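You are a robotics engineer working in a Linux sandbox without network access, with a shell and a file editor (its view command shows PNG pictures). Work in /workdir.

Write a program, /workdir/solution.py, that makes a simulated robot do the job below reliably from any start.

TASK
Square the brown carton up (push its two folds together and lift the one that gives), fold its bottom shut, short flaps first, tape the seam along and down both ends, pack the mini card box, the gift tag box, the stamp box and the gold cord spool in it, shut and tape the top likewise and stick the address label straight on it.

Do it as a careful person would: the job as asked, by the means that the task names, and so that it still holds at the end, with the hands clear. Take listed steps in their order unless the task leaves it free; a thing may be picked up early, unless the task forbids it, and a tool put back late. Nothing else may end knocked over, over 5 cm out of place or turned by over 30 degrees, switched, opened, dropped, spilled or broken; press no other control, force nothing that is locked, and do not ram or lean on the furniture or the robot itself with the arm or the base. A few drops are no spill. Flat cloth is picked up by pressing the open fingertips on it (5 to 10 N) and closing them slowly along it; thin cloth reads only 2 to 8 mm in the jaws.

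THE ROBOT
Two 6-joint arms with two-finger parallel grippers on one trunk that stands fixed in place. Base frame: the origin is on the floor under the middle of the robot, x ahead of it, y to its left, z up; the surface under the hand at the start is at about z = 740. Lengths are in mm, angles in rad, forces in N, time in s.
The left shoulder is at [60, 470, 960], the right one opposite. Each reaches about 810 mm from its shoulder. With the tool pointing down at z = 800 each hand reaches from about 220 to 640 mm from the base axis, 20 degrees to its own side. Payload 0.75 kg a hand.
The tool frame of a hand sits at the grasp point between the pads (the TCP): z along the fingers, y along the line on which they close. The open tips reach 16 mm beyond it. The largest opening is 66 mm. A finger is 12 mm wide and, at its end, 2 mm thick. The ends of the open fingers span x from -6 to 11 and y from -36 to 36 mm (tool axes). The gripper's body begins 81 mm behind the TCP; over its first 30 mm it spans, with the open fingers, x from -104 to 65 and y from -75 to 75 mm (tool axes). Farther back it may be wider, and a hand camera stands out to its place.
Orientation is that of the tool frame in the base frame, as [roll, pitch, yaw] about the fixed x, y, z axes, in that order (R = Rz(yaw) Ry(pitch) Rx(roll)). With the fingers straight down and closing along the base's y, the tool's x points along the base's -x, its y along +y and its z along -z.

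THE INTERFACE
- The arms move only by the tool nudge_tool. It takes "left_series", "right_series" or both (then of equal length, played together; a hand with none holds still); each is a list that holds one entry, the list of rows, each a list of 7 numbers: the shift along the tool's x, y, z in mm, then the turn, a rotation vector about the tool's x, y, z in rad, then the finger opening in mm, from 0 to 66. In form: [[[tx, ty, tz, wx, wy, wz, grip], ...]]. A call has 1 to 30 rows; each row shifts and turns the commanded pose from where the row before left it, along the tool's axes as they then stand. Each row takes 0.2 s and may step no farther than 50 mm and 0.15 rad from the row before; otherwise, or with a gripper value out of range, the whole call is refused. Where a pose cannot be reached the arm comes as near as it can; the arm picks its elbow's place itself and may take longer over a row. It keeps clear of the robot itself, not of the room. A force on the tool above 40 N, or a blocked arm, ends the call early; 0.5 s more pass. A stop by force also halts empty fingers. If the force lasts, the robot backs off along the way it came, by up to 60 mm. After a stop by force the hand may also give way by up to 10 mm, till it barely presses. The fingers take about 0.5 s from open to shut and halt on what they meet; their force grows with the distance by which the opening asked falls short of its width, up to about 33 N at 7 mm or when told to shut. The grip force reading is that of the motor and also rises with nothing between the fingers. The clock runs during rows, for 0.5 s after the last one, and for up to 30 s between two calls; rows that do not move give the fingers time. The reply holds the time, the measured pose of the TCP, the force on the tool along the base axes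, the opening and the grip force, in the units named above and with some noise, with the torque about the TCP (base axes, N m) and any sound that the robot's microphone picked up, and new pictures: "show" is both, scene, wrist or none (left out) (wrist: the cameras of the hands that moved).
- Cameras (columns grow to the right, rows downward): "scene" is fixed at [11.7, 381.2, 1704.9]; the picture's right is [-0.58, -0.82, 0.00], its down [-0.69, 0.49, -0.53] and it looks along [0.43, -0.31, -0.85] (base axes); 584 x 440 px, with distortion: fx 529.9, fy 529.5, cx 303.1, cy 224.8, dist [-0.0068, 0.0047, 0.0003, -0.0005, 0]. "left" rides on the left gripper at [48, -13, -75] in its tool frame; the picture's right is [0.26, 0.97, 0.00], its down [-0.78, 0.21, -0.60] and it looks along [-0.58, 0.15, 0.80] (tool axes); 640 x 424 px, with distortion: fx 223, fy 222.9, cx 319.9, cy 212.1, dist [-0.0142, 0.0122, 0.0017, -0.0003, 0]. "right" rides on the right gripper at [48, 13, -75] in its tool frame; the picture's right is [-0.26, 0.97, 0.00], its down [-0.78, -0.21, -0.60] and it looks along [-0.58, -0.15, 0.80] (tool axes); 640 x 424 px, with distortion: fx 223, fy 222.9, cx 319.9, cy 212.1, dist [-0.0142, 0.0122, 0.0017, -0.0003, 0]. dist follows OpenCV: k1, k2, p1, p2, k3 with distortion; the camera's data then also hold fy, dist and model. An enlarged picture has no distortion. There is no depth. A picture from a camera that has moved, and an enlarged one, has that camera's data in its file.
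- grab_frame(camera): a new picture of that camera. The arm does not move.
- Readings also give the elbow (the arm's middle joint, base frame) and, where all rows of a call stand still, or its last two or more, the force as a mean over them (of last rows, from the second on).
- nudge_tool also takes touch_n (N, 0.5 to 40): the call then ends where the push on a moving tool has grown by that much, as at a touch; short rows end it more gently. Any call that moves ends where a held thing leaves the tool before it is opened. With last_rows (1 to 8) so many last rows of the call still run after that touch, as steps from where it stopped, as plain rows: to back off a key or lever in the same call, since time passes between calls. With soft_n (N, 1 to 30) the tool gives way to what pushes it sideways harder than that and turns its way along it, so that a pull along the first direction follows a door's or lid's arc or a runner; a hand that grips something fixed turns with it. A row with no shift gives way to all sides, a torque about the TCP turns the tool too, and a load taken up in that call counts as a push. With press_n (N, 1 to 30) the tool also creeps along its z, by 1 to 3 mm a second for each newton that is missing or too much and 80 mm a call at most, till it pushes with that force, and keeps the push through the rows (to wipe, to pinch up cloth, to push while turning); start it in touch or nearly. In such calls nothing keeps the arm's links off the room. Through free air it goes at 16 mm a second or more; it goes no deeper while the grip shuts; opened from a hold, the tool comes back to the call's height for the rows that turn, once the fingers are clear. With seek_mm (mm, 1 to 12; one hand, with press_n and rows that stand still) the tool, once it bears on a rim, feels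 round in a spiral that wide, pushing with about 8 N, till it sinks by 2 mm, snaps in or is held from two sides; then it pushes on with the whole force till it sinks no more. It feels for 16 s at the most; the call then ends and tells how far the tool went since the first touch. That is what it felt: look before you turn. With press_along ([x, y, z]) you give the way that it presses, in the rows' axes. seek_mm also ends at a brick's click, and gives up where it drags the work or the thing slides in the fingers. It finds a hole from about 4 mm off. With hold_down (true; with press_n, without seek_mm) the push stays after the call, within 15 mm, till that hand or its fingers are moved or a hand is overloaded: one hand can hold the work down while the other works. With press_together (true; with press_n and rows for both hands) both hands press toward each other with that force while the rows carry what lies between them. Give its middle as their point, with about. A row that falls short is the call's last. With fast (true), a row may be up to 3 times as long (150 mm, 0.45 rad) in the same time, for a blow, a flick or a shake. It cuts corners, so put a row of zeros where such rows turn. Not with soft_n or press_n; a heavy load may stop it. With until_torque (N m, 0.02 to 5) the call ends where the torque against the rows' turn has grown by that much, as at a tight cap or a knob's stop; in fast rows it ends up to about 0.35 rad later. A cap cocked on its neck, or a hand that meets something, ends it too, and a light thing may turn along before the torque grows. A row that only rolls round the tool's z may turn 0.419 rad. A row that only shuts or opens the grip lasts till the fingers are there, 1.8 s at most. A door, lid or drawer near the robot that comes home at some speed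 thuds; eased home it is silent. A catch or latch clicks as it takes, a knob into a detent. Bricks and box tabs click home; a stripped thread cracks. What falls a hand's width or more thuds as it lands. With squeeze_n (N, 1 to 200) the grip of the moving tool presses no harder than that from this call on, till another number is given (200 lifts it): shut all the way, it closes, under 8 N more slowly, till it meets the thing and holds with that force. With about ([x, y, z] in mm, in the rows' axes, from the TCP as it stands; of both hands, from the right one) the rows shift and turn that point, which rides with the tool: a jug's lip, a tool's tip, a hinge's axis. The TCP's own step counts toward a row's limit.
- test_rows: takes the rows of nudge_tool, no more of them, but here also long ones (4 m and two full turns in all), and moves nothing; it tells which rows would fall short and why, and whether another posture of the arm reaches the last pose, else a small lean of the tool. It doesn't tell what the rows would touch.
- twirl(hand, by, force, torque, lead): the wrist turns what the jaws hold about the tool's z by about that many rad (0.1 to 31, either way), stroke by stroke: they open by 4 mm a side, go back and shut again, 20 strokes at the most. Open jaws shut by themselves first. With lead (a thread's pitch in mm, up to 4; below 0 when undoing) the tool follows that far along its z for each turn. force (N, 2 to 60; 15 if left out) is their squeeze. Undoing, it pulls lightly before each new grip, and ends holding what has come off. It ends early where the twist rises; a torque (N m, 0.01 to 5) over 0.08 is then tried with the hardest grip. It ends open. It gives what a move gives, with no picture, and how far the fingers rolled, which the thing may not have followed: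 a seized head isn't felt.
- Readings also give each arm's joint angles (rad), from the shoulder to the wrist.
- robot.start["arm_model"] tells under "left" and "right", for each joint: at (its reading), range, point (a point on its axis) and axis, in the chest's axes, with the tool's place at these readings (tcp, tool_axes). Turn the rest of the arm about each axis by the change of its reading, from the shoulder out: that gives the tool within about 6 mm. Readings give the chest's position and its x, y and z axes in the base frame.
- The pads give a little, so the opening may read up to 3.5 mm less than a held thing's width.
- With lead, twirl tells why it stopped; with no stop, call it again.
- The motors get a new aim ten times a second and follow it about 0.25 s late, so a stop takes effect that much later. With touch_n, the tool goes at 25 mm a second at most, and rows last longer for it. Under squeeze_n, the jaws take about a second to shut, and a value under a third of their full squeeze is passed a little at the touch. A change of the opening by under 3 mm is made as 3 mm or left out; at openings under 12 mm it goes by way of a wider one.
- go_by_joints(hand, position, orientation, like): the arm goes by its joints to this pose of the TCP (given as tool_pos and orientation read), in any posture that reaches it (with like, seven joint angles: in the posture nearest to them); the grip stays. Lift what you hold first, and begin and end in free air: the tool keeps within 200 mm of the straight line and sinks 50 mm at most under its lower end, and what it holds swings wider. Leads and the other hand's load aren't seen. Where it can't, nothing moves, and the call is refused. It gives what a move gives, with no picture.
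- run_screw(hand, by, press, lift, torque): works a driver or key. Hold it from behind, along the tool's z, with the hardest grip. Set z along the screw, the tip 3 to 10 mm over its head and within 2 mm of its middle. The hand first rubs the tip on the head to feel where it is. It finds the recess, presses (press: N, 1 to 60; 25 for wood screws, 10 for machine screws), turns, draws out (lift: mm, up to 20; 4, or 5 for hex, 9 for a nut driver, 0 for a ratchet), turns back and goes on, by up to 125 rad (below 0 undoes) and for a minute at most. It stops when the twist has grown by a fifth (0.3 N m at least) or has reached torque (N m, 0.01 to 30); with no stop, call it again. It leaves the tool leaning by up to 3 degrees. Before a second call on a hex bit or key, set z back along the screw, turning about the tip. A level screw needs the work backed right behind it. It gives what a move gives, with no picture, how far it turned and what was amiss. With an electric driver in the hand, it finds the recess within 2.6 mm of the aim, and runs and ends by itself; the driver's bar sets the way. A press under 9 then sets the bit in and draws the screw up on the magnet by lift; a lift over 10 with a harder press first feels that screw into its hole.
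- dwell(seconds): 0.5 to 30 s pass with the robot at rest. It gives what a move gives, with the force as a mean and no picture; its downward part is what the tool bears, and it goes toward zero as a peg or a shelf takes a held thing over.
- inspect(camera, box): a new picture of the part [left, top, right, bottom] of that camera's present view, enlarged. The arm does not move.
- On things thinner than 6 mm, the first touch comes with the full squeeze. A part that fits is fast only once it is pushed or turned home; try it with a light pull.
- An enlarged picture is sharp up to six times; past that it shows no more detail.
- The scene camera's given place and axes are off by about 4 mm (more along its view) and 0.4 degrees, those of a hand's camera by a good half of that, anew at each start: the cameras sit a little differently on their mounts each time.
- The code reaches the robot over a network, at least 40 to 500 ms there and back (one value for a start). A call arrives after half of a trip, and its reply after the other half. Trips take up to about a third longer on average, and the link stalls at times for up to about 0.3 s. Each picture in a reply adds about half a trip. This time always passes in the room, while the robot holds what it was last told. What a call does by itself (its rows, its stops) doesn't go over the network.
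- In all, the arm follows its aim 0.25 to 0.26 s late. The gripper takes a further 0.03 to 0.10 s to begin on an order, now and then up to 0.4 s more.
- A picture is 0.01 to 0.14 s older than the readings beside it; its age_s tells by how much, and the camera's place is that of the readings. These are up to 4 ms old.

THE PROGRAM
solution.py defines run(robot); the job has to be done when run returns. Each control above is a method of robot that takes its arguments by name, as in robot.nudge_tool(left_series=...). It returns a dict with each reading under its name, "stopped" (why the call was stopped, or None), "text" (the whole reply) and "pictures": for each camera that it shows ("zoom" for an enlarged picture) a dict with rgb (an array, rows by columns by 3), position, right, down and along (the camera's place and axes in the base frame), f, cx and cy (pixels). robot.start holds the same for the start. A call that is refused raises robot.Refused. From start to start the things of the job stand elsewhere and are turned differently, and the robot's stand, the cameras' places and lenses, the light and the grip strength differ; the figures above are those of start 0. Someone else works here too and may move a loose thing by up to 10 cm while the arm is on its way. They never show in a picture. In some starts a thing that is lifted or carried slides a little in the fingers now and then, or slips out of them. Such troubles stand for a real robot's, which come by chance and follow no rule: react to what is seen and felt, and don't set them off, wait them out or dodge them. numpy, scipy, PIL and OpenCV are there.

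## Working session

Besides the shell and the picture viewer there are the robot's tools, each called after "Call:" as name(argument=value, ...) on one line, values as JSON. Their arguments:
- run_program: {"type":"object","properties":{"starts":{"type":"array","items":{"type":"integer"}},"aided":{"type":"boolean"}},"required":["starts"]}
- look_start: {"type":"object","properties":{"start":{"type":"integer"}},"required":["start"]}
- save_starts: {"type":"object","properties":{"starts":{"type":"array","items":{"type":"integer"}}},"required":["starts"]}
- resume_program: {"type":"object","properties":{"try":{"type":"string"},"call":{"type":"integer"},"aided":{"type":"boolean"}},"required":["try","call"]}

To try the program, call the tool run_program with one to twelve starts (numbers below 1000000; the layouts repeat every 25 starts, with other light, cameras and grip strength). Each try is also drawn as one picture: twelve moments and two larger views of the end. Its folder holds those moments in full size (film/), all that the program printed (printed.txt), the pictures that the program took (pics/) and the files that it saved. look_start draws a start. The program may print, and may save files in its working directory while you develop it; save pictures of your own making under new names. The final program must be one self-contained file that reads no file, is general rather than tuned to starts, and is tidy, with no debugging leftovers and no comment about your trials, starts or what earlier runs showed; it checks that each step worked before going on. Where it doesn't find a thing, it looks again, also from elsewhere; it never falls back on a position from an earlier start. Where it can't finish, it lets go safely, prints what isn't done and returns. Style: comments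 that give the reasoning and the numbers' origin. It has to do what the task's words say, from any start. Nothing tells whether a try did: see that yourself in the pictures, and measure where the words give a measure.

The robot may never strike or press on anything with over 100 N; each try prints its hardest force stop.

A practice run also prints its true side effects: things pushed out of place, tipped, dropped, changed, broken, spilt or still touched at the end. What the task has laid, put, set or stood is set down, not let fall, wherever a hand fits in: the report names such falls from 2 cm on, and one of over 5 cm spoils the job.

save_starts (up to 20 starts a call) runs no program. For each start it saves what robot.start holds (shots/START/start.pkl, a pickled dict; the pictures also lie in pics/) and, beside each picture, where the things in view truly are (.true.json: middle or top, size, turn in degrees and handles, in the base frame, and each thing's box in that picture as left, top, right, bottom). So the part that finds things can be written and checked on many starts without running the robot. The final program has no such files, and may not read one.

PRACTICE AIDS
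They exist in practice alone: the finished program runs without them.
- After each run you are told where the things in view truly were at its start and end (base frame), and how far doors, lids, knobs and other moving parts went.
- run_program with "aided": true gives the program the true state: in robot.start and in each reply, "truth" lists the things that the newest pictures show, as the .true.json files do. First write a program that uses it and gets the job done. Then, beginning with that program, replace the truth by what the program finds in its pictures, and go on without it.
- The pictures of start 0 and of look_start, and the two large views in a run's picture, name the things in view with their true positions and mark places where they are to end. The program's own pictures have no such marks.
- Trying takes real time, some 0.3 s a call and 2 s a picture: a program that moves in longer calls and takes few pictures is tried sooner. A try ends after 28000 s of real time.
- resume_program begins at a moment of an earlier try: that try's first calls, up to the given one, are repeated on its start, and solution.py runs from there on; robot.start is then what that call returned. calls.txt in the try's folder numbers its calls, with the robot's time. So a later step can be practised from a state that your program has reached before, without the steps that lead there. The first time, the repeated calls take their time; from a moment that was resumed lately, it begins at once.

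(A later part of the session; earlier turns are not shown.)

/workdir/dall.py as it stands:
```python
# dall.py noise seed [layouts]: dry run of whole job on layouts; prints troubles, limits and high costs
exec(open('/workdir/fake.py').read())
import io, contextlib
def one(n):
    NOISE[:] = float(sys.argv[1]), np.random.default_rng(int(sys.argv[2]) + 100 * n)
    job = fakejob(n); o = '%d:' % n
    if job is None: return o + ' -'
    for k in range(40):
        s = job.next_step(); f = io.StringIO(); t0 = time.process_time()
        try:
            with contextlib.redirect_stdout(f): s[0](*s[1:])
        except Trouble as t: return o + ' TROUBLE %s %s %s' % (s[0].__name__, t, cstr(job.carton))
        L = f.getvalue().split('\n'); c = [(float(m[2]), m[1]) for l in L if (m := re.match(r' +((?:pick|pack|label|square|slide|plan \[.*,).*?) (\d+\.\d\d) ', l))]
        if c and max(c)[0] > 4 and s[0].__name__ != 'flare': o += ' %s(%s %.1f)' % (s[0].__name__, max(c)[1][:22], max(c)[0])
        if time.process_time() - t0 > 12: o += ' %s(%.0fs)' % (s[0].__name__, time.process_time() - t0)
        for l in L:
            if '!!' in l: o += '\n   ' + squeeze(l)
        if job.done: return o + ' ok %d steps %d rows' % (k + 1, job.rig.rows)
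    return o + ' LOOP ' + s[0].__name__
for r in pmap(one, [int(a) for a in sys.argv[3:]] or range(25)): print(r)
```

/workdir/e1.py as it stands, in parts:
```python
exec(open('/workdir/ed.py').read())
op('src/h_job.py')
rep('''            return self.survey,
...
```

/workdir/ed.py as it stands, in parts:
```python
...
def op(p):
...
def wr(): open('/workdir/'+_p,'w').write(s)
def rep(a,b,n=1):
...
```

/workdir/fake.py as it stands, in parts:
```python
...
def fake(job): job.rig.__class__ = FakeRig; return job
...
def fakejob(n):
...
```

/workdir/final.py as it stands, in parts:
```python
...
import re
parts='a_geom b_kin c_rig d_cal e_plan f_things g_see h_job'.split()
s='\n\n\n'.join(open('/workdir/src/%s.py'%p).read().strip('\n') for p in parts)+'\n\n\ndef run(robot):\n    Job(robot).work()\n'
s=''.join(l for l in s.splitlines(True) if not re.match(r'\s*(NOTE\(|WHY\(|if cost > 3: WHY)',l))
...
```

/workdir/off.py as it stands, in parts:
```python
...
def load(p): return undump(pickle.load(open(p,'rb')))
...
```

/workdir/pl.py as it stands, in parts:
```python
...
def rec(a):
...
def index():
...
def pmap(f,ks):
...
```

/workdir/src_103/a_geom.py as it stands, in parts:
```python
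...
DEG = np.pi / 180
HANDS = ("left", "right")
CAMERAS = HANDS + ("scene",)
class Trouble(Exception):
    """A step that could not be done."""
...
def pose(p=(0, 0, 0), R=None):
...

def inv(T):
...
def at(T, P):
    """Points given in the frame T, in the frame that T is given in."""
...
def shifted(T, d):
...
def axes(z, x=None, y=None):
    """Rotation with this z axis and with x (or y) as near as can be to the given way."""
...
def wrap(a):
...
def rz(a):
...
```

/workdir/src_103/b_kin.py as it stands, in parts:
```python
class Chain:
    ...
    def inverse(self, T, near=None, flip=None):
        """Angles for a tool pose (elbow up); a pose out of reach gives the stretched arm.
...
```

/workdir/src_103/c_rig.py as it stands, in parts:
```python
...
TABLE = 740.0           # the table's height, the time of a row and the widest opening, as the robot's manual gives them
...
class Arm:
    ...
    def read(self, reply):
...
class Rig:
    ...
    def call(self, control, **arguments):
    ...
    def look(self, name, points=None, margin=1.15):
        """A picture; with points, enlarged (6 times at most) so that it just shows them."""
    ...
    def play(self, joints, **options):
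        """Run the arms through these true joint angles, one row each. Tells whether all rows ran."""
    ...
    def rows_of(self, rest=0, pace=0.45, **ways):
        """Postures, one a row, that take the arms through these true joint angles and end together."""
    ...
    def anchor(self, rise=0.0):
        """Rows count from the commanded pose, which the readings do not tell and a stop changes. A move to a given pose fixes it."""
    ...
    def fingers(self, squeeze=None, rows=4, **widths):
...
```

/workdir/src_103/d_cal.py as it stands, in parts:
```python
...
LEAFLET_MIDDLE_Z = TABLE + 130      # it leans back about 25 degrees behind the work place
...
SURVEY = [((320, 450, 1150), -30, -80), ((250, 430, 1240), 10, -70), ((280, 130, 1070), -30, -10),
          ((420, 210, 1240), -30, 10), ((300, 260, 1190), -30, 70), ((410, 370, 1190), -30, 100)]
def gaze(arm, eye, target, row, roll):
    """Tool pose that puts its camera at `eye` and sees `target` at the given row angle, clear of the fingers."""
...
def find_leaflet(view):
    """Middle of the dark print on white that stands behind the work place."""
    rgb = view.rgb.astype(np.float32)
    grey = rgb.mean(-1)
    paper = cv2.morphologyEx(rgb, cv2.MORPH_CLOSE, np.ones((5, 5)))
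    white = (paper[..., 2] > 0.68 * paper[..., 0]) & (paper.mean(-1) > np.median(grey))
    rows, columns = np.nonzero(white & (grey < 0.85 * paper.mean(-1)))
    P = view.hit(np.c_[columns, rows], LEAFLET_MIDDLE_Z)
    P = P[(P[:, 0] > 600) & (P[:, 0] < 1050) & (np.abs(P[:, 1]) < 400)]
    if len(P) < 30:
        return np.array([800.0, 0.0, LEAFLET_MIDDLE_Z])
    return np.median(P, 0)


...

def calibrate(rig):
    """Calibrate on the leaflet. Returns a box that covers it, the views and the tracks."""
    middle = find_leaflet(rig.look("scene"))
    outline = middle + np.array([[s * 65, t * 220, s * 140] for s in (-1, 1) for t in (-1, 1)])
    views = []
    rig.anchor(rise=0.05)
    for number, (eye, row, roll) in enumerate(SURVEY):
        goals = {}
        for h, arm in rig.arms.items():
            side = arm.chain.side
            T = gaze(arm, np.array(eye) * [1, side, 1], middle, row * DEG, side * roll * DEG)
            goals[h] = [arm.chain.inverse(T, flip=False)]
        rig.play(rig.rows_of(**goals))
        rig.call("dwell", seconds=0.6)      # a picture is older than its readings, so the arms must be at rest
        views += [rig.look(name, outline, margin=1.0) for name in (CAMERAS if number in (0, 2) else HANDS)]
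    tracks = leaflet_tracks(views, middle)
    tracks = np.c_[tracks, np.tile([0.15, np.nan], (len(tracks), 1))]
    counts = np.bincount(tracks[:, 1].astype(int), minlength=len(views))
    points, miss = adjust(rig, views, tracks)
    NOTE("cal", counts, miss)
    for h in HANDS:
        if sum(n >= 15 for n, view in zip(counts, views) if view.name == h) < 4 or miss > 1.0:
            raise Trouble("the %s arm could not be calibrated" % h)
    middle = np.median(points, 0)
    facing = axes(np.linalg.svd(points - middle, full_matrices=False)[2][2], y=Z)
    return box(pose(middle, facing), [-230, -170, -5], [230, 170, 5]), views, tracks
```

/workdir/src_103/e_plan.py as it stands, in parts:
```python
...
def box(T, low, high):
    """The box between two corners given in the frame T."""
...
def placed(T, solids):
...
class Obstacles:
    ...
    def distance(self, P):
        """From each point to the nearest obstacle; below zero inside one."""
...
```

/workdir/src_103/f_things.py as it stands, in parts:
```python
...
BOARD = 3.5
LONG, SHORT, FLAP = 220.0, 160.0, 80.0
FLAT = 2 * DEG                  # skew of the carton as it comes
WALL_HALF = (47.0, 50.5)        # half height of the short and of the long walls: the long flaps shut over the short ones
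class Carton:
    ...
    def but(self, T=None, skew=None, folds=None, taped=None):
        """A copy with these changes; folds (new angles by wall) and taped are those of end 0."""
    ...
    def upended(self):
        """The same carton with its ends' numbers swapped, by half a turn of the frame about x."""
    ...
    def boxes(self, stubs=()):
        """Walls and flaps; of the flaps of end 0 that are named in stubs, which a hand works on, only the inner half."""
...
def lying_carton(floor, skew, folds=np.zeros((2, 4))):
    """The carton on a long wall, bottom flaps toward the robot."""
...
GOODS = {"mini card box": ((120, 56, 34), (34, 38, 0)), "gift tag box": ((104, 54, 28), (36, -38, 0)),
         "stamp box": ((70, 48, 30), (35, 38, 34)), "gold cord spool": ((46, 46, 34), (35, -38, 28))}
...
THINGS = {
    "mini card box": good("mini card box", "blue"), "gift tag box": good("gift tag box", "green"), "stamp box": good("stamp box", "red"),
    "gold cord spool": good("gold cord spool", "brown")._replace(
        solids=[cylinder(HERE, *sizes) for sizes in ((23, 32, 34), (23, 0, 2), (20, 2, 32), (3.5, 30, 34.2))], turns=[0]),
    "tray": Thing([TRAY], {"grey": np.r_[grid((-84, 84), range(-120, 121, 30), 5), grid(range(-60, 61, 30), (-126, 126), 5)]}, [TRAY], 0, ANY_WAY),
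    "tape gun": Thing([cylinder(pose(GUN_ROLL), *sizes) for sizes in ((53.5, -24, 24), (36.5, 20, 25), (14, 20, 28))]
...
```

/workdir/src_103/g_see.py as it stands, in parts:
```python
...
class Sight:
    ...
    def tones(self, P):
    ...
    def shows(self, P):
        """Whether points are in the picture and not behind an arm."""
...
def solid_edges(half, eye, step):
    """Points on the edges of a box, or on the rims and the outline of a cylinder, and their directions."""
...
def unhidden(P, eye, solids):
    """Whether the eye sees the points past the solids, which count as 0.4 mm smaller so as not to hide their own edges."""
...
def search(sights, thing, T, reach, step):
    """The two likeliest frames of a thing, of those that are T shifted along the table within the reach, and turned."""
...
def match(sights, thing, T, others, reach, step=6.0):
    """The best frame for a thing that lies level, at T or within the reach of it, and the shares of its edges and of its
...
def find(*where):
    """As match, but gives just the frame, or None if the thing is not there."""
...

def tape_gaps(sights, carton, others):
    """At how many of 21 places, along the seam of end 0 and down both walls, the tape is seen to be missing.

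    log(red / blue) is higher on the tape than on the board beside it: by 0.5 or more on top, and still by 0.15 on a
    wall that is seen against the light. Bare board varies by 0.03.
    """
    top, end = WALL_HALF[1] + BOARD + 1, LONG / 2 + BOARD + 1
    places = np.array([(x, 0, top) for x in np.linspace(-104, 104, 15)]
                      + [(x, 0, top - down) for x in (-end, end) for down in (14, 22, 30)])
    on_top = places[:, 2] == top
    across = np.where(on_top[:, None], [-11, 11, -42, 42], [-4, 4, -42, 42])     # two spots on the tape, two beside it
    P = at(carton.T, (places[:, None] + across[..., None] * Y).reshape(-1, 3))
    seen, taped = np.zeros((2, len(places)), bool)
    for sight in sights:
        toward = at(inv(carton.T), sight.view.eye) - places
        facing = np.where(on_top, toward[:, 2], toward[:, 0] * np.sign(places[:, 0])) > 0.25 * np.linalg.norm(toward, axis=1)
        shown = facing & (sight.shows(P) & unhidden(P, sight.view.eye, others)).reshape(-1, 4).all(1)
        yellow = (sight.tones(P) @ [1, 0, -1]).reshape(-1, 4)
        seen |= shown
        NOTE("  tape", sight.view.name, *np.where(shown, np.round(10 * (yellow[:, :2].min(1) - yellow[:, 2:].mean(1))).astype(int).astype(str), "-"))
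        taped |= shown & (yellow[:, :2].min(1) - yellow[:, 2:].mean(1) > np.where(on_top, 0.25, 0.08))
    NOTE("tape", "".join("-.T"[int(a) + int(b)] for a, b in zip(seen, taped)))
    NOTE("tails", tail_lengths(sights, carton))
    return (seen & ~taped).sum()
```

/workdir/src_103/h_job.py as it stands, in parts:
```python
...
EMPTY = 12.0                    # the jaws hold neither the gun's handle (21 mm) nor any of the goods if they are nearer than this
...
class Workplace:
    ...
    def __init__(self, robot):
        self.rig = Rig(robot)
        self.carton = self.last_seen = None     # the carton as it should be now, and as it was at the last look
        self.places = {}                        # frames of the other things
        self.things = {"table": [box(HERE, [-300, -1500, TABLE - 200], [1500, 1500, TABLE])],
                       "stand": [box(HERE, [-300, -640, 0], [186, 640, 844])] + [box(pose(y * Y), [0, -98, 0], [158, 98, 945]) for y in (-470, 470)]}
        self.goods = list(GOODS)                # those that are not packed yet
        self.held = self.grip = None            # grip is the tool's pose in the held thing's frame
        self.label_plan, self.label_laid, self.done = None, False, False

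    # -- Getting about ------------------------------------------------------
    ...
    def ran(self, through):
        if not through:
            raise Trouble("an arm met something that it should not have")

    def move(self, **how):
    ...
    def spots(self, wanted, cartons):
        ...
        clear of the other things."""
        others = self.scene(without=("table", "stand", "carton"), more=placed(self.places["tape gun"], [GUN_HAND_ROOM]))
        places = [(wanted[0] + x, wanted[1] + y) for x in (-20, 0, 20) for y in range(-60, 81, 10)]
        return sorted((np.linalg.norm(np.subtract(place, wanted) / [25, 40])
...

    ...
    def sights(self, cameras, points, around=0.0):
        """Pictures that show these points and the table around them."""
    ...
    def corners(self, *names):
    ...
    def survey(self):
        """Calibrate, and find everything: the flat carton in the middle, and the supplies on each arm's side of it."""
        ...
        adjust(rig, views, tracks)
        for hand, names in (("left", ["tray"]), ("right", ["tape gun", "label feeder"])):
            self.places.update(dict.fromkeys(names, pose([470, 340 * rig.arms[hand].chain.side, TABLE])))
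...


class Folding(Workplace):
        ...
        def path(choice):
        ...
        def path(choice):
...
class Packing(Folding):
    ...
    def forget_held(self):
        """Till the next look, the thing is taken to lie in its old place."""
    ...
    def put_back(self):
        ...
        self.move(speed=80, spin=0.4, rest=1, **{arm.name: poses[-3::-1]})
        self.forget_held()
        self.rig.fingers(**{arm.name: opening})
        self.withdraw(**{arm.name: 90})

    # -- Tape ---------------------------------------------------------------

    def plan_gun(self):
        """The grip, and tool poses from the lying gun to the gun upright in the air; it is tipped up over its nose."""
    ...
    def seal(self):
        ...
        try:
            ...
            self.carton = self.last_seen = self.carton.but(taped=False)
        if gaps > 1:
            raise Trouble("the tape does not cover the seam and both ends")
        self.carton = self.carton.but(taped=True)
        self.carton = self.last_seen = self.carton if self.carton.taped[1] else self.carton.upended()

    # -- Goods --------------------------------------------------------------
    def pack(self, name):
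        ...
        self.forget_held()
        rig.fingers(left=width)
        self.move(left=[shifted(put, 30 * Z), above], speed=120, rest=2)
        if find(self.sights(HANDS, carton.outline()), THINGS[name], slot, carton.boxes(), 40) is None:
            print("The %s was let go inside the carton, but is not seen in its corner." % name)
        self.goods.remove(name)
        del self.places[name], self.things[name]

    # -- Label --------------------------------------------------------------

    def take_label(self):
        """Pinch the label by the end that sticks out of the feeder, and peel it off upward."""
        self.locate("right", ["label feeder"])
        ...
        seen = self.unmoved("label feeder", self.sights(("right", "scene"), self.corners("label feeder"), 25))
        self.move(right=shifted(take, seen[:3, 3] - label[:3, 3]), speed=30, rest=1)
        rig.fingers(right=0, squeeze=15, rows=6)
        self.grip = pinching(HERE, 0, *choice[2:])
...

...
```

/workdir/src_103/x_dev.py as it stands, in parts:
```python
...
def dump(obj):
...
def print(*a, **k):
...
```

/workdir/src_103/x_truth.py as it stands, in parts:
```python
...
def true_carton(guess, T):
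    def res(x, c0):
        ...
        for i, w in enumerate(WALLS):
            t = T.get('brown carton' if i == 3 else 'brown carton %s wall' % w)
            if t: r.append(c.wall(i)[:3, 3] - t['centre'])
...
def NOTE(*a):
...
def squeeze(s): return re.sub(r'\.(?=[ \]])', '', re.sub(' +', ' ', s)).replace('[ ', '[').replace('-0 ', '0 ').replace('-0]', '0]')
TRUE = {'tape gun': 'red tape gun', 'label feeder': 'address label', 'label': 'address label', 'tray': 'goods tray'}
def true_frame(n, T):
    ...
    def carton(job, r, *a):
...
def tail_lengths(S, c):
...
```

```bash
cd /workdir && python3 - <<'EOF'
exec(open('/workdir/ed.py').read())
op('src/d_cal.py')
rep('''    """Middle of the dark print on white that stands behind the work place."""''','''    """Middle of the dark print on white that stands behind the work place, or None if the view shows none."""''')
rep('''    if len(P) < 30:
        return np.array([800.0, 0.0, LEAFLET_MIDDLE_Z])
    return np.median(P, 0)
''','''    return np.median(P, 0) if len(P) >= 30 else None
''')
rep('''def calibrate(rig):
    """Calibrate on the leaflet. Returns a box that covers it, the views and the tracks."""
    middle = find_leaflet(rig.look("scene"))
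    outline = middle + np.array([[s * 65, t * 220, s * 140] for s in (-1, 1) for t in (-1, 1)])
    views = []
    rig.anchor(rise=0.05)
    for number, (eye, row, roll) in enumerate(SURVEY):
        goals = {}
        for h, arm in rig.arms.items():
            side = arm.chain.side
            T = gaze(arm, np.array(eye) * [1, side, 1], middle, row * DEG, side * roll * DEG)
            goals[h] = [arm.chain.inverse(T, flip=False)]
        rig.play(rig.rows_of(**goals))
        rig.call("dwell", seconds=0.6)      # a picture is older than its readings, so the arms must be at rest
        views +=''','''def face(rig, target, eye, row, roll):
    """Turn both hands' cameras to the target, from one of the places of the survey."""
    goals = {}
    for h, arm in rig.arms.items():
        side = arm.chain.side
        T = gaze(arm, np.array(eye) * [1, side, 1], target, row * DEG, side * roll * DEG)
        goals[h] = [arm.chain.inverse(T, flip=False)]
    rig.play(rig.rows_of(**goals))
    rig.call("dwell", seconds=0.6)      # a picture is older than its readings, so the arms must be at rest


def seek_leaflet(rig):
    """The leaflet's middle. An arm may hide it at first; then the hands rise, and all cameras look ahead for it."""
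    for name in ("scene",) + CAMERAS:
        middle = find_leaflet(rig.look(name))
        if middle is not None:
            return middle
        face(rig, [900, 0, LEAFLET_MIDDLE_Z], *SURVEY[0])
    raise Trouble("the cameras do not find the leaflet to calibrate on")


def calibrate(rig):
    """Calibrate on the leaflet. Returns a box that covers it, the views and the tracks."""
    rig.anchor(rise=0.05)
    middle = seek_leaflet(rig)
    outline = middle + np.array([[s * 65, t * 220, s * 140] for s in (-1, 1) for t in (-1, 1)])
    views = []
    for number, place in enumerate(SURVEY):
        face(rig, middle, *place)
        views +=''')
wr()
op('src/g_see.py')
s=open('src/g_see.py').read(); a=s.index('def tape_gaps')
open('src/g_see.py','w').write(s[:a]+'''def tape_gaps(sights, carton, others):
    """At how many of 21 places, along the seam of end 0 and down both walls, the tape is seen to be missing.

    Its redness, log(red / green) + log(red / blue), exceeds that of the board beside it by 0.6 or more on top, and
    still by 0.2 on a wall that is seen against the light. Bare board varies by 0.05.
    """
    top, end = WALL_HALF[1] + BOARD + 1, LONG / 2 + BOARD + 1
    places = np.array([(x, 0, top) for x in np.linspace(-104, 104, 15)]
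                      + [(x, 0, top - down) for x in (-end, end) for down in (14, 22, 30)])
    on_top = places[:, 2:] == top
    normals = np.where(on_top, Z, np.sign(places) * X)
    across = np.where(on_top, [-11, 11, -42, 42], [-4, 4, -42, 42])     # two spots on the tape, two beside it
    P = at(carton.T, (places[:, None] + across[..., None] * Y).reshape(-1, 3))
    seen, taped = np.zeros((2, len(places)), bool)
    for sight in sights:
        toward = at(inv(carton.T), sight.view.eye) - places
        facing = (toward * normals).sum(1) > 0.25 * np.linalg.norm(toward, axis=1)
        shown = facing & (sight.shows(P) & unhidden(P, sight.view.eye, others)).reshape(-1, 4).all(1)
        redness = (sight.tones(P) @ [2, -1, -1]).reshape(-1, 4)
        excess = redness[:, :2].min(1) - redness[:, 2:].mean(1)
        NOTE("  tape", sight.view.name, *np.where(shown, np.round(10 * excess).astype(int).astype(str), "-"))
        seen |= shown
        taped |= shown & (excess > np.where(on_top[:, 0], 0.3, 0.1))
    NOTE("tape", "".join("-.T"[int(a) + int(b)] for a, b in zip(seen, taped)))
    NOTE("tails", tail_lengths(sights, carton))
    return (seen & ~taped).sum()
''')
op('src/h_job.py')
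rep('''        self.label_plan, self.label_laid, self.done = None, False, False
''','''        self.strips = [0, 0]                    # of tape that have run off whole, onto the bottom and the top
        self.label_plan, self.label_laid, self.done = None, False, False
''')
rep('raise Trouble("an arm met something that it should not have")','raise Trouble("a move did not run through")')
rep('''        if gaps > 1:
            raise Trouble("the tape does not cover the seam and both ends")
        self.carton = self.carton.but(taped=True)
        self.carton = self.last_seen = self.carton if self.carton.taped[1] else self.carton.upended()
''','''        # Glare can hide the three places on a wall; after two strips that were heard to take, that calls for no third.
        top = self.carton.taped[1]
        self.strips[top] += 1
        if gaps > (1 if self.strips[top] == 1 else 3):
            raise Trouble("the tape does not cover the seam and both ends")
        self.carton = self.carton.but(taped=True)
        self.carton = self.last_seen = self.carton if top else self.carton.upended()
''')
rep('''        self.forget_held()
        rig.fingers(left=width)
        self.move(left=[shifted(put, 30 * Z), above], speed=120, rest=2)
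        if find(self.sights(HANDS, carton.outline()), THINGS[name], slot, carton.boxes(), 40) is None:
            print("The %s was let go inside the carton, but is not seen in its corner." % name)
        self.goods.remove(name)
''','''        rig.fingers(left=width)
        self.move(left=[shifted(put, 30 * Z), above], speed=120, rest=2)
        if find(self.sights(HANDS, carton.outline()), THINGS[name], slot, carton.boxes(), 40) is None:
            # It was felt in the hand deep in the carton, so it has either come up again or slid off its place.
            rig.fingers(left=0, squeeze=10, rows=6)
            if arm.width > EMPTY:
                raise Trouble("the %s clings to the hand" % name)
            print("The %s was let go inside the carton, but is not seen in its corner." % name)
        self.forget_held()
        self.goods.remove(name)
''')
rep('''        self.move(right=shifted(take, seen[:3, 3] - label[:3, 3]), speed=30, rest=1)
''','''        # Each of the two looks errs by some 4 mm, so the hand goes by their mean.
        self.move(right=shifted(take, (seen[:3, 3] - label[:3, 3]) / 2), speed=30, rest=1)
''')
wr()
EOF
sh b.sh; cat > r1.py <<'EOF'
exec(open('/workdir/pl.py').read())
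I=index()
# taped
for k in ['102_200:336','102_200:754','102_209:757','102_214:324','101_207:334','102_213:330']:
    d=rec(k); print(k,tape_gaps(sights(d),d['job'].carton,[]))
# bare walls
for k in ['101_206:295','094_124:340']:
    d=rec(k); print(k,tape_gaps(sights(d),d['job'].carton,[]))
d=rec('102_200:34'); print(d['kind'],[(v.name,np.round(find_leaflet(v)).tolist() if find_leaflet(v) is not None else None) for v in d['views'][:5]])
EOF
python3 r1.py 2>&1 | cut -c1-250
```

```text
     tape left 11 10 10 11 10 11 11 11 11 10 10 10 10 9 8 10 10 10 - - -
     tape right - - - 7 7 7 7 7 7 7 8 7 8 8 9 - - - 3 4 5
     tape scene 8 8 8 8 8 8 8 8 8 9 9 9 9 9 - - - - - - -
   tape TTTTTTTTTTTTTTTTTTTTT
   tails  far 0.23 38 near 0.81 58
102_200:336 0
     tape left 11 11 11 11 11 10 11 11 10 10 10 10 9 9 8 9 9 9 - - -
     tape right - - - 7 7 7 7 7 7 7 7 8 8 8 9 - - - 2 2 3
     tape scene 7 7 7 8 8 8 8 8 8 9 9 9 9 10 - - - - - - -
   tape TTTTTTTTTTTTTTTTTTTTT
   tails  far 0.08 42 near 0.67 58
102_200:754 0
     tape left 11 11 11 11 11 11 11 10 11 11 10 10 9 9 9 9 - - - - -
     tape right - - - - 7 7 7 7 7 7 8 8 8 9 9 - - - 1 2 2
     tape scene 10 9 10 10 10 9 10 9 9 9 9 9 9 9 8 11 11 11 - - -
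   tape TTTTTTTTTTTTTTTTTTTTT
   tails  far 0.06 62 near 0.67 54
102_209:757 0
     tape left 11 11 10 11 11 10 10 10 11 10 10 10 10 10 7 11 10 10 - - -
     tape right - - - - 7 7 8 8 8 8 8 8 9 9 9 - - - 5 5 5
     tape scene 10 9 9 9 10 9 10 9 9 9 10 10 9 9 10 - - - - - -
   tape TTTTTTTTTTTTTTTTTTTTT
   tails  far 0.32 42 near 0.81 62
102_214:324 0
     tape left 10 10 10 10 10 10 10 10 10 10 9 9 9 9 8 11 10 11 - - -
     tape right 7 6 6 6 6 6 6 6 6 7 7 7 8 8 9 - - - - - -
     tape scene - - - - - - - - - - - 9 9 9 - - - - 4 - -
   tape TTTTTTTTTTTTTTTTTTT--
   tails  far 0.27 58 near 0.82 54
101_207:334 0
     tape left 11 11 11 10 11 10 11 11 10 10 10 10 9 9 8 10 10 9 - - -
     tape right 6 6 6 6 6 6 7 7 7 7 7 8 8 8 9 - - - 4 5 5
     tape scene - - - - - - - - - - - - - - - - - - - - -
   tape TTTTTTTTTTTTTTTTTTTTT
   tails  far 0.31 66 near 0.73 54
102_213:330 0
     tape left - - 0 -1 1 -6 -2 0 -1 -1 0 -1 -2 0 - - - - - - -
     tape right - - - - - - - - - - - - - - - - - - - - -
     tape scene 0 -2 0 0 0 0 0 0 0 0 1 1 0 0 3 0 0 0 - - -
   tape ..................---
   tails  near 0.00 0
101_206:295 18
     tape left - - - - - - - - - - - - - - - 6 7 2 - - -
     tape right - - - - - - - - - - - - - - - - - - 0 0 0
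     tape scene - - - - - - - - - - - - - - - - - - 0 0 0
   tape ---------------TTT...
   tails  far -0.00 0 near 0.49 26
094_124:340 3
survey [('left', [774.0, -13.0, 870.0]), ('right', [816.0, 65.0, 870.0]), ('scene', [834.0, 26.0, 870.0])]
```

```bash
cd /workdir && python3 - <<'EOF'
exec(open('/workdir/ed.py').read())
op('src/h_job.py')
rep('''        rig.fingers(left=width)
        self.move(left=[shifted(put, 30 * Z), above], speed=120, rest=2)
''','''        rig.fingers(left=width)
        held, self.held, arm.carried = self.held, None, None
        self.goods.remove(name)
        self.move(left=[shifted(put, 30 * Z), above], speed=120, rest=2)
''')
rep('''                raise Trouble("the %s clings to the hand" % name)
''','''                self.held, self.goods = held, [name] + self.goods
                raise Trouble("the %s clings to the hand" % name)
''')
rep('''        self.forget_held()
        self.goods.remove(name)
        del self.places[name], self.things[name]
''','')
wr()
EOF
sh b.sh; grep -n "places" src/x_truth.py | cut -c1-200; cat > syn.py <<'EOF'
# syn.py first count : dry runs on made-up layouts drawn like the known ones
exec(open('/workdir/fake.py').read())
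import io, contextlib
def known():
    f='/workdir/layouts.pkl'
    if os.path.exists(f): return pickle.load(open(f,'rb'))
    L={}
    for d in sorted(glob.glob('runs/*_start*')):
        cks=sorted(glob.glob(d+'/ck_[0-9][0-9][0-9].pkl'))
        if len(cks)>1 and cks[0].endswith('000.pkl'):
            T=pickle.load(open(cks[1],'rb'))['truth']; N=['brown carton','goods tray','red tape gun','address label']
            if all(n in T for n in N): L[int(d.split('start')[1])%25]=np.array([list(T[n]['centre'][:2])+[T[n]['yaw']] for n in N],float)
    pickle.dump(L,open(f,'wb')); return L
K=np.array(list(known().values()))
def made_up(n):
    r=np.random.default_rng(n); F=K.reshape(len(K),-1)
    while True:
        v=r.multivariate_normal(F.mean(0),np.cov(F.T)*1.1).reshape(4,3)
        if (v<K.min(0)-[12,15,3]).any() or (v>K.max(0)+[12,15,3]).any(): continue
        job=build(v)
        if (gaps(job)>=LEAST-2).all(): return v,job
def build(v):
    job=fakejob(13); T={n:dict(centre=[*p[:2],815],yaw=p[2]) for n,p in zip(['brown carton','goods tray','red tape gun','address label'],v)}
    rel={n:inv(job.places['tray'])@job.places[n] for n in GOODS}
    for n in ['tray','tape gun','label feeder']: job.places[n]=true_frame(n,T)
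    for n in GOODS: job.places[n]=job.places['tray']@rel[n]
    for n in job.places: job.things[n]=placed(job.places[n],THINGS[n].bulk)
    job.carton=job.last_seen=lying_carton(pose([*v[0,:2],TABLE],rz(v[0,2]*DEG)),FLAT)
    job.things['leaflet']=[box(pose([max(770,v[0,0]+340),v[0,1]-80,873],axes([-0.9,0,0.42],y=Z)),[-230,-170,-5],[230,170,5])]
    corner=[job.corners("label feeder")[:,0].max()+15,job.corners("tape gun")[:,1].min()-15,TABLE]
    job.things["rest"]=[box(pose(corner),[0,0,0],[400,-400,110])]
    return job
def gaps(job):
    def rim(B): return np.vstack([at(T,solid_edges(h,Z,15)[0]) for T,h in B])
    B=[job.things['tray'],job.carton.boxes(),job.things['tape gun'],job.things['label feeder']]
    return np.array([Obstacles(a).distance(rim(b)).min() for a,b in zip(B,B[1:])])
G=np.array([gaps(build(v)) for v in K]); LEAST=G.min(0)
src=open('/workdir/dall.py').read(); exec(src[src.index('def one'):src.index('for r in pmap')].replace("job = fakejob(n); o = '%d:' % n","v, job = made_up(n); o = '%d %s:' % (n, squeeze(str(np.round(v).astype(int).tolist())))").replace('float(sys.argv[1]), np.random.default_rng(int(sys.argv[2]) + 100 * n)','0.7, np.random.default_rng(n)'))
if len(sys.argv)==1: print(len(K),'known; gaps',LEAST,G.max(0)); print(K.min(0),K.max(0))
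elif len(sys.argv)==3:
    R=pmap(one,range(int(sys.argv[1]),int(sys.argv[1])+int(sys.argv[2])))
    for r in R:
        r=re.sub(r' \w+\(\d+s\)','',r)
        if not re.search(r'\]: ok',r): print(r)
    print(sum(' ok ' in r for r in R),'of',len(R),'ok')
EOF
python3 syn.py; (time python3 syn.py 0 60) > syn.log 2>&1 &
sleep 500; cat syn.log
```

```text
81:            F, G = job.places[n], true_frame(n, job.rig.robot.fresh); out += ' %s %s %.0f' % (n[:5], np.round(F[:2, 3]), heading(F[:3, 0]) / DEG)
98:      places=np.array([(sg*end,0,top-down) for down in D]); across=np.array([[-4,4,-42,42]]*len(places))
99:      P=at(c.T,(places[:,None]+across[...,None]*Y).reshape(-1,3))
101:        toward = at(inv(c.T), s.view.eye) - places
25 known; gaps [10.2  -0.63 45.63] [ 79.49  67.34 104.04]
[[ 364.  -43. -108.]
 [ 390.  245. -115.]
 [ 411. -383.  -14.]
 [ 331. -545. -118.]] [[ 499.  208.  -74.]
 [ 528.  463.  -74.]
 [ 531. -164.   16.]
 [ 459. -336.  -57.]]
```

```bash
cd /workdir && cat > wrap.py <<'EOF'
# wrap.py [-w]: re-break statements, comments and docstrings that are wider than 120 columns
import ast, io, re, sys, tokenize, textwrap, functools
W=120
def layout(toks, indent):
    """toks: (text, space before). Returns lines or None."""
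    n=len(toks); depth=[]; d=0
    for t,_ in toks:
        d-= t in (')',']','}'); depth.append(d); d+= t in ('(','[','{')
    def kind(i):
        t,p=toks[i][0],toks[i-1][0]
        if t in (')',']','}',','): return None
        if p in ('(','[','{'): return 9
        if not toks[i][1]: return None
        if t=='for': return 0
        if p==',':
            j=i
            while j<n and depth[j]>=depth[i] and not (depth[j]==depth[i] and toks[j][0] in ('in','for',':')): j+=1
            k=i-1
            while k>0 and depth[k]>=depth[i] and not (depth[k]==depth[i] and toks[k][0] in ('in','for',':','lambda')): k-=1
            return None if toks[k][0] in ('for','lambda') else 1
        if t in ('if','else','and','or'): return 3
        if t in ('+','-','|','&'): return 4
        if t in ('@','*','/','<','>','>=','<=','%'): return 7
        return None
    @functools.lru_cache(None)
    def go(i,col,stack,left):
        best=None; st=list(stack); start=col; text=' '*col
        for j in range(i,n):
            t,sp=toks[j]
            if j>i and st and left and kind(j) is not None:
                s2=list(st)
                if kind(j)==9: s2[-1]=(start+4+4*(i==0 and toks[-1][0]==':'))
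                r=go(j,s2[-1],tuple(s2),left-1)
                if r:
                    c=r[0]+14+kind(j)+4*len(st)+max(0,s2[-1]-60)/6+(W-len(text))/60
                    if best is None or c<best[0]: best=(c,[text]+r[1])
            text+=(' ' if sp and j>i else '')+t
            if len(text)>W: return best
            if t in ('(','[','{'): st.append(len(text))
            elif t in (')',']','}'): st.pop()
        end=(6 if i and len(text)-start<14 else 0,[text])
        return end if best is None or end[0]<best[0] else best
    r=go(0,indent,(),7); return r and r[1]
def fix(path):
    s=open(path).read(); L=s.split('\n'); edits=[]; cur=[]; manual=[]
    T=list(tokenize.generate_tokens(io.StringIO(s).readline))
    for t in T:
        if t.type in (tokenize.INDENT,tokenize.DEDENT,tokenize.NL) or t.type==tokenize.COMMENT and not cur: continue
        if t.type!=tokenize.NEWLINE: cur.append(t); continue
        a,b=cur[0].start[0]-1,cur[-1].end[0]; ind=cur[0].start[1]
        if max(map(len,L[a:b]))>W and cur[0].string not in ('NOTE','WHY'):
            if len(cur)==1 and cur[0].type==tokenize.STRING:
                out=[]
                for k,par in enumerate('\n'.join(L[a:b]).split('\n\n')):
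                    ls=par.split('\n'); tail=[ls.pop()] if ls[-1].strip()=='"""' else []
                    out+=['']*(k>0)+(textwrap.wrap(' '.join(l.strip() for l in ls),W,initial_indent=' '*ind,subsequent_indent=' '*ind,break_on_hyphens=False) if max(map(len,ls))>W else ls)+tail
                edits.append((a,b,out))
            elif any(t.type==tokenize.COMMENT for t in cur): manual.append((a,b))
            else:
                toks=tuple((t.string,k>0 and (t.start!=cur[k-1].end and cur[k-1].string not in '([{')) for k,t in enumerate(cur))
                out=layout(toks,ind)
                if out: edits.append((a,b,out))
                else: manual.append((a,b))
        cur=[]
    k=0
    while k<len(L):
        if re.match(r'\s*# [^-]',L[k]):
            j=k
            while re.match(r'\s*# [^-]',L[j]): j+=1
            if max(map(len,L[k:j]))>W:
                p=L[k][:L[k].index('#')+2]
                edits.append((k,j,textwrap.wrap(' '.join(l.strip()[2:] for l in L[k:j]),W,initial_indent=p,subsequent_indent=p,break_on_hyphens=False)))
            k=j
        else: k+=1
    for a,b in manual: print('MANUAL',path,a+1); print('\n'.join(L[a:b]))
    for a,b,out in sorted(edits):
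        if '-v' in sys.argv and not out[0].strip().startswith(('#','"""')): print('\n'.join(out))
    for a,b,out in sorted(edits,reverse=True): L[a:b]=out
    def bare(src):
        t=ast.parse(src)
        for n in ast.walk(t):
            if isinstance(n,ast.Constant) and isinstance(n.value,str): n.value=' '.join(n.value.split())
        return ast.dump(t)
    assert bare(s)==bare('\n'.join(L))
    if '-w' in sys.argv: open(path,'w').write('\n'.join(L))
for p in 'a_geom b_kin c_rig d_cal e_plan f_things g_see h_job'.split(): fix('/workdir/src/%s.py'%p)
EOF
python3 wrap.py | grep -v MANUAL; cat syn.log
```

```text
        self.f, self.centre = float(picture["f"]), np.array([picture["cx"], picture["cy"]]) - 0.5   # counted from pixel middles
    tracks = tracks[counts > 0.35 * np.median(counts)]      # the leaflet repeats its drawings, so a few corners may match wrongly
WALL_HALF = (47.0, 50.5)        # half height of the short and of the long walls: the long flaps shut over the short ones
LABEL = (114.0, 76.0)       # its frame, and the feeder's, lies on the middle of the edge that sticks out, with x along the label
THINGS = {
    "mini card box": good("mini card box", "blue"), "gift tag box": good("gift tag box", "green"), "stamp box": good("stamp box", "red"),
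    "gold cord spool": good("gold cord spool", "brown")._replace(
        solids=[cylinder(HERE, *sizes) for sizes in ((23, 32, 34), (23, 0, 2), (20, 2, 32), (3.5, 30, 34.2))], turns=[0]),
    "tray": Thing([TRAY], {"grey": np.r_[grid((-84, 84), range(-120, 121, 30), 5), grid(range(-60, 61, 30), (-126, 126), 5)]}, [TRAY], 0, ANY_WAY),
    "tape gun": Thing([cylinder(pose(GUN_ROLL), *sizes) for sizes in ((53.5, -24, 24), (36.5, 20, 25), (14, 20, 28))]
                      + [cylinder(HERE, ROLLER, -25, 25), box(HERE, [-299, 20.5, -15], [-164, 41.5, 13])],
                      {"red": np.r_[ring(GUN_ROLL + 25 * Z, 25), grid(range(-290, -170, 12), [31], 10)], "amber": ring(GUN_ROLL + 24 * Z, 46)},
                      [box(pose(GUN_ROLL, rz(a * DEG)), [-54, -22, -30], [54, 22, 28]) for a in (0, 45, 90, 135)]
                      + [box(HERE, [-60, -14, -30], [13, 40, 26]), box(HERE, [-302, 19, -19], [-140, 43, 17])], GUN_HEIGHT, ASKEW),
    "label": Thing([SHEET], PAPER, [], 2 * (WALL_HALF[1] + BOARD), ANY_WAY),
    "label feeder": Thing([SHEET, FEEDER], PAPER | {"dark": np.r_[grid(range(45, 136, 18), (-50, 50), 0), grid([130], (-25, 0, 25), 0)]}, [FEEDER], 75, ASKEW)}
HOLD_DOWN = 20.0                # N on the carton, so that the push on one flap (5 to 6 N, 195 mm up) neither slides nor tips it
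CARRY = 15.0                    # mm by which the empty carton is lifted when it is moved; dragged, the open tube would shear
EMPTY = 12.0                    # the jaws hold neither the gun's handle (21 mm) nor any of the goods if they are nearer than this
TAPING_PLACE = (420, -10), -35  # the carton's middle and bearing (degrees) at which the right arm can take the gun all round it
ROCK = 20 * DEG                 # rolled this far, one corner of a fingertip (12 mm wide) levers the other out of the board
        hung = lying.but(T=C @ pose(-47 * Y) @ turn_about(130 * Y, -13 * DEG * X) @ inv(C) @ lying.T)       # its edge at away[-1]
        self.grip = pose(self.grip[:3, 3], axes(self.grip[:3, 2] * [1, 0, 1], y=-Y))      # unloaded, the jaws square the handle again
        if not rig.move(right=lifted, speed=50, rest=1):    # the jerk of peeling may be taken for a slip; the next step looks
```

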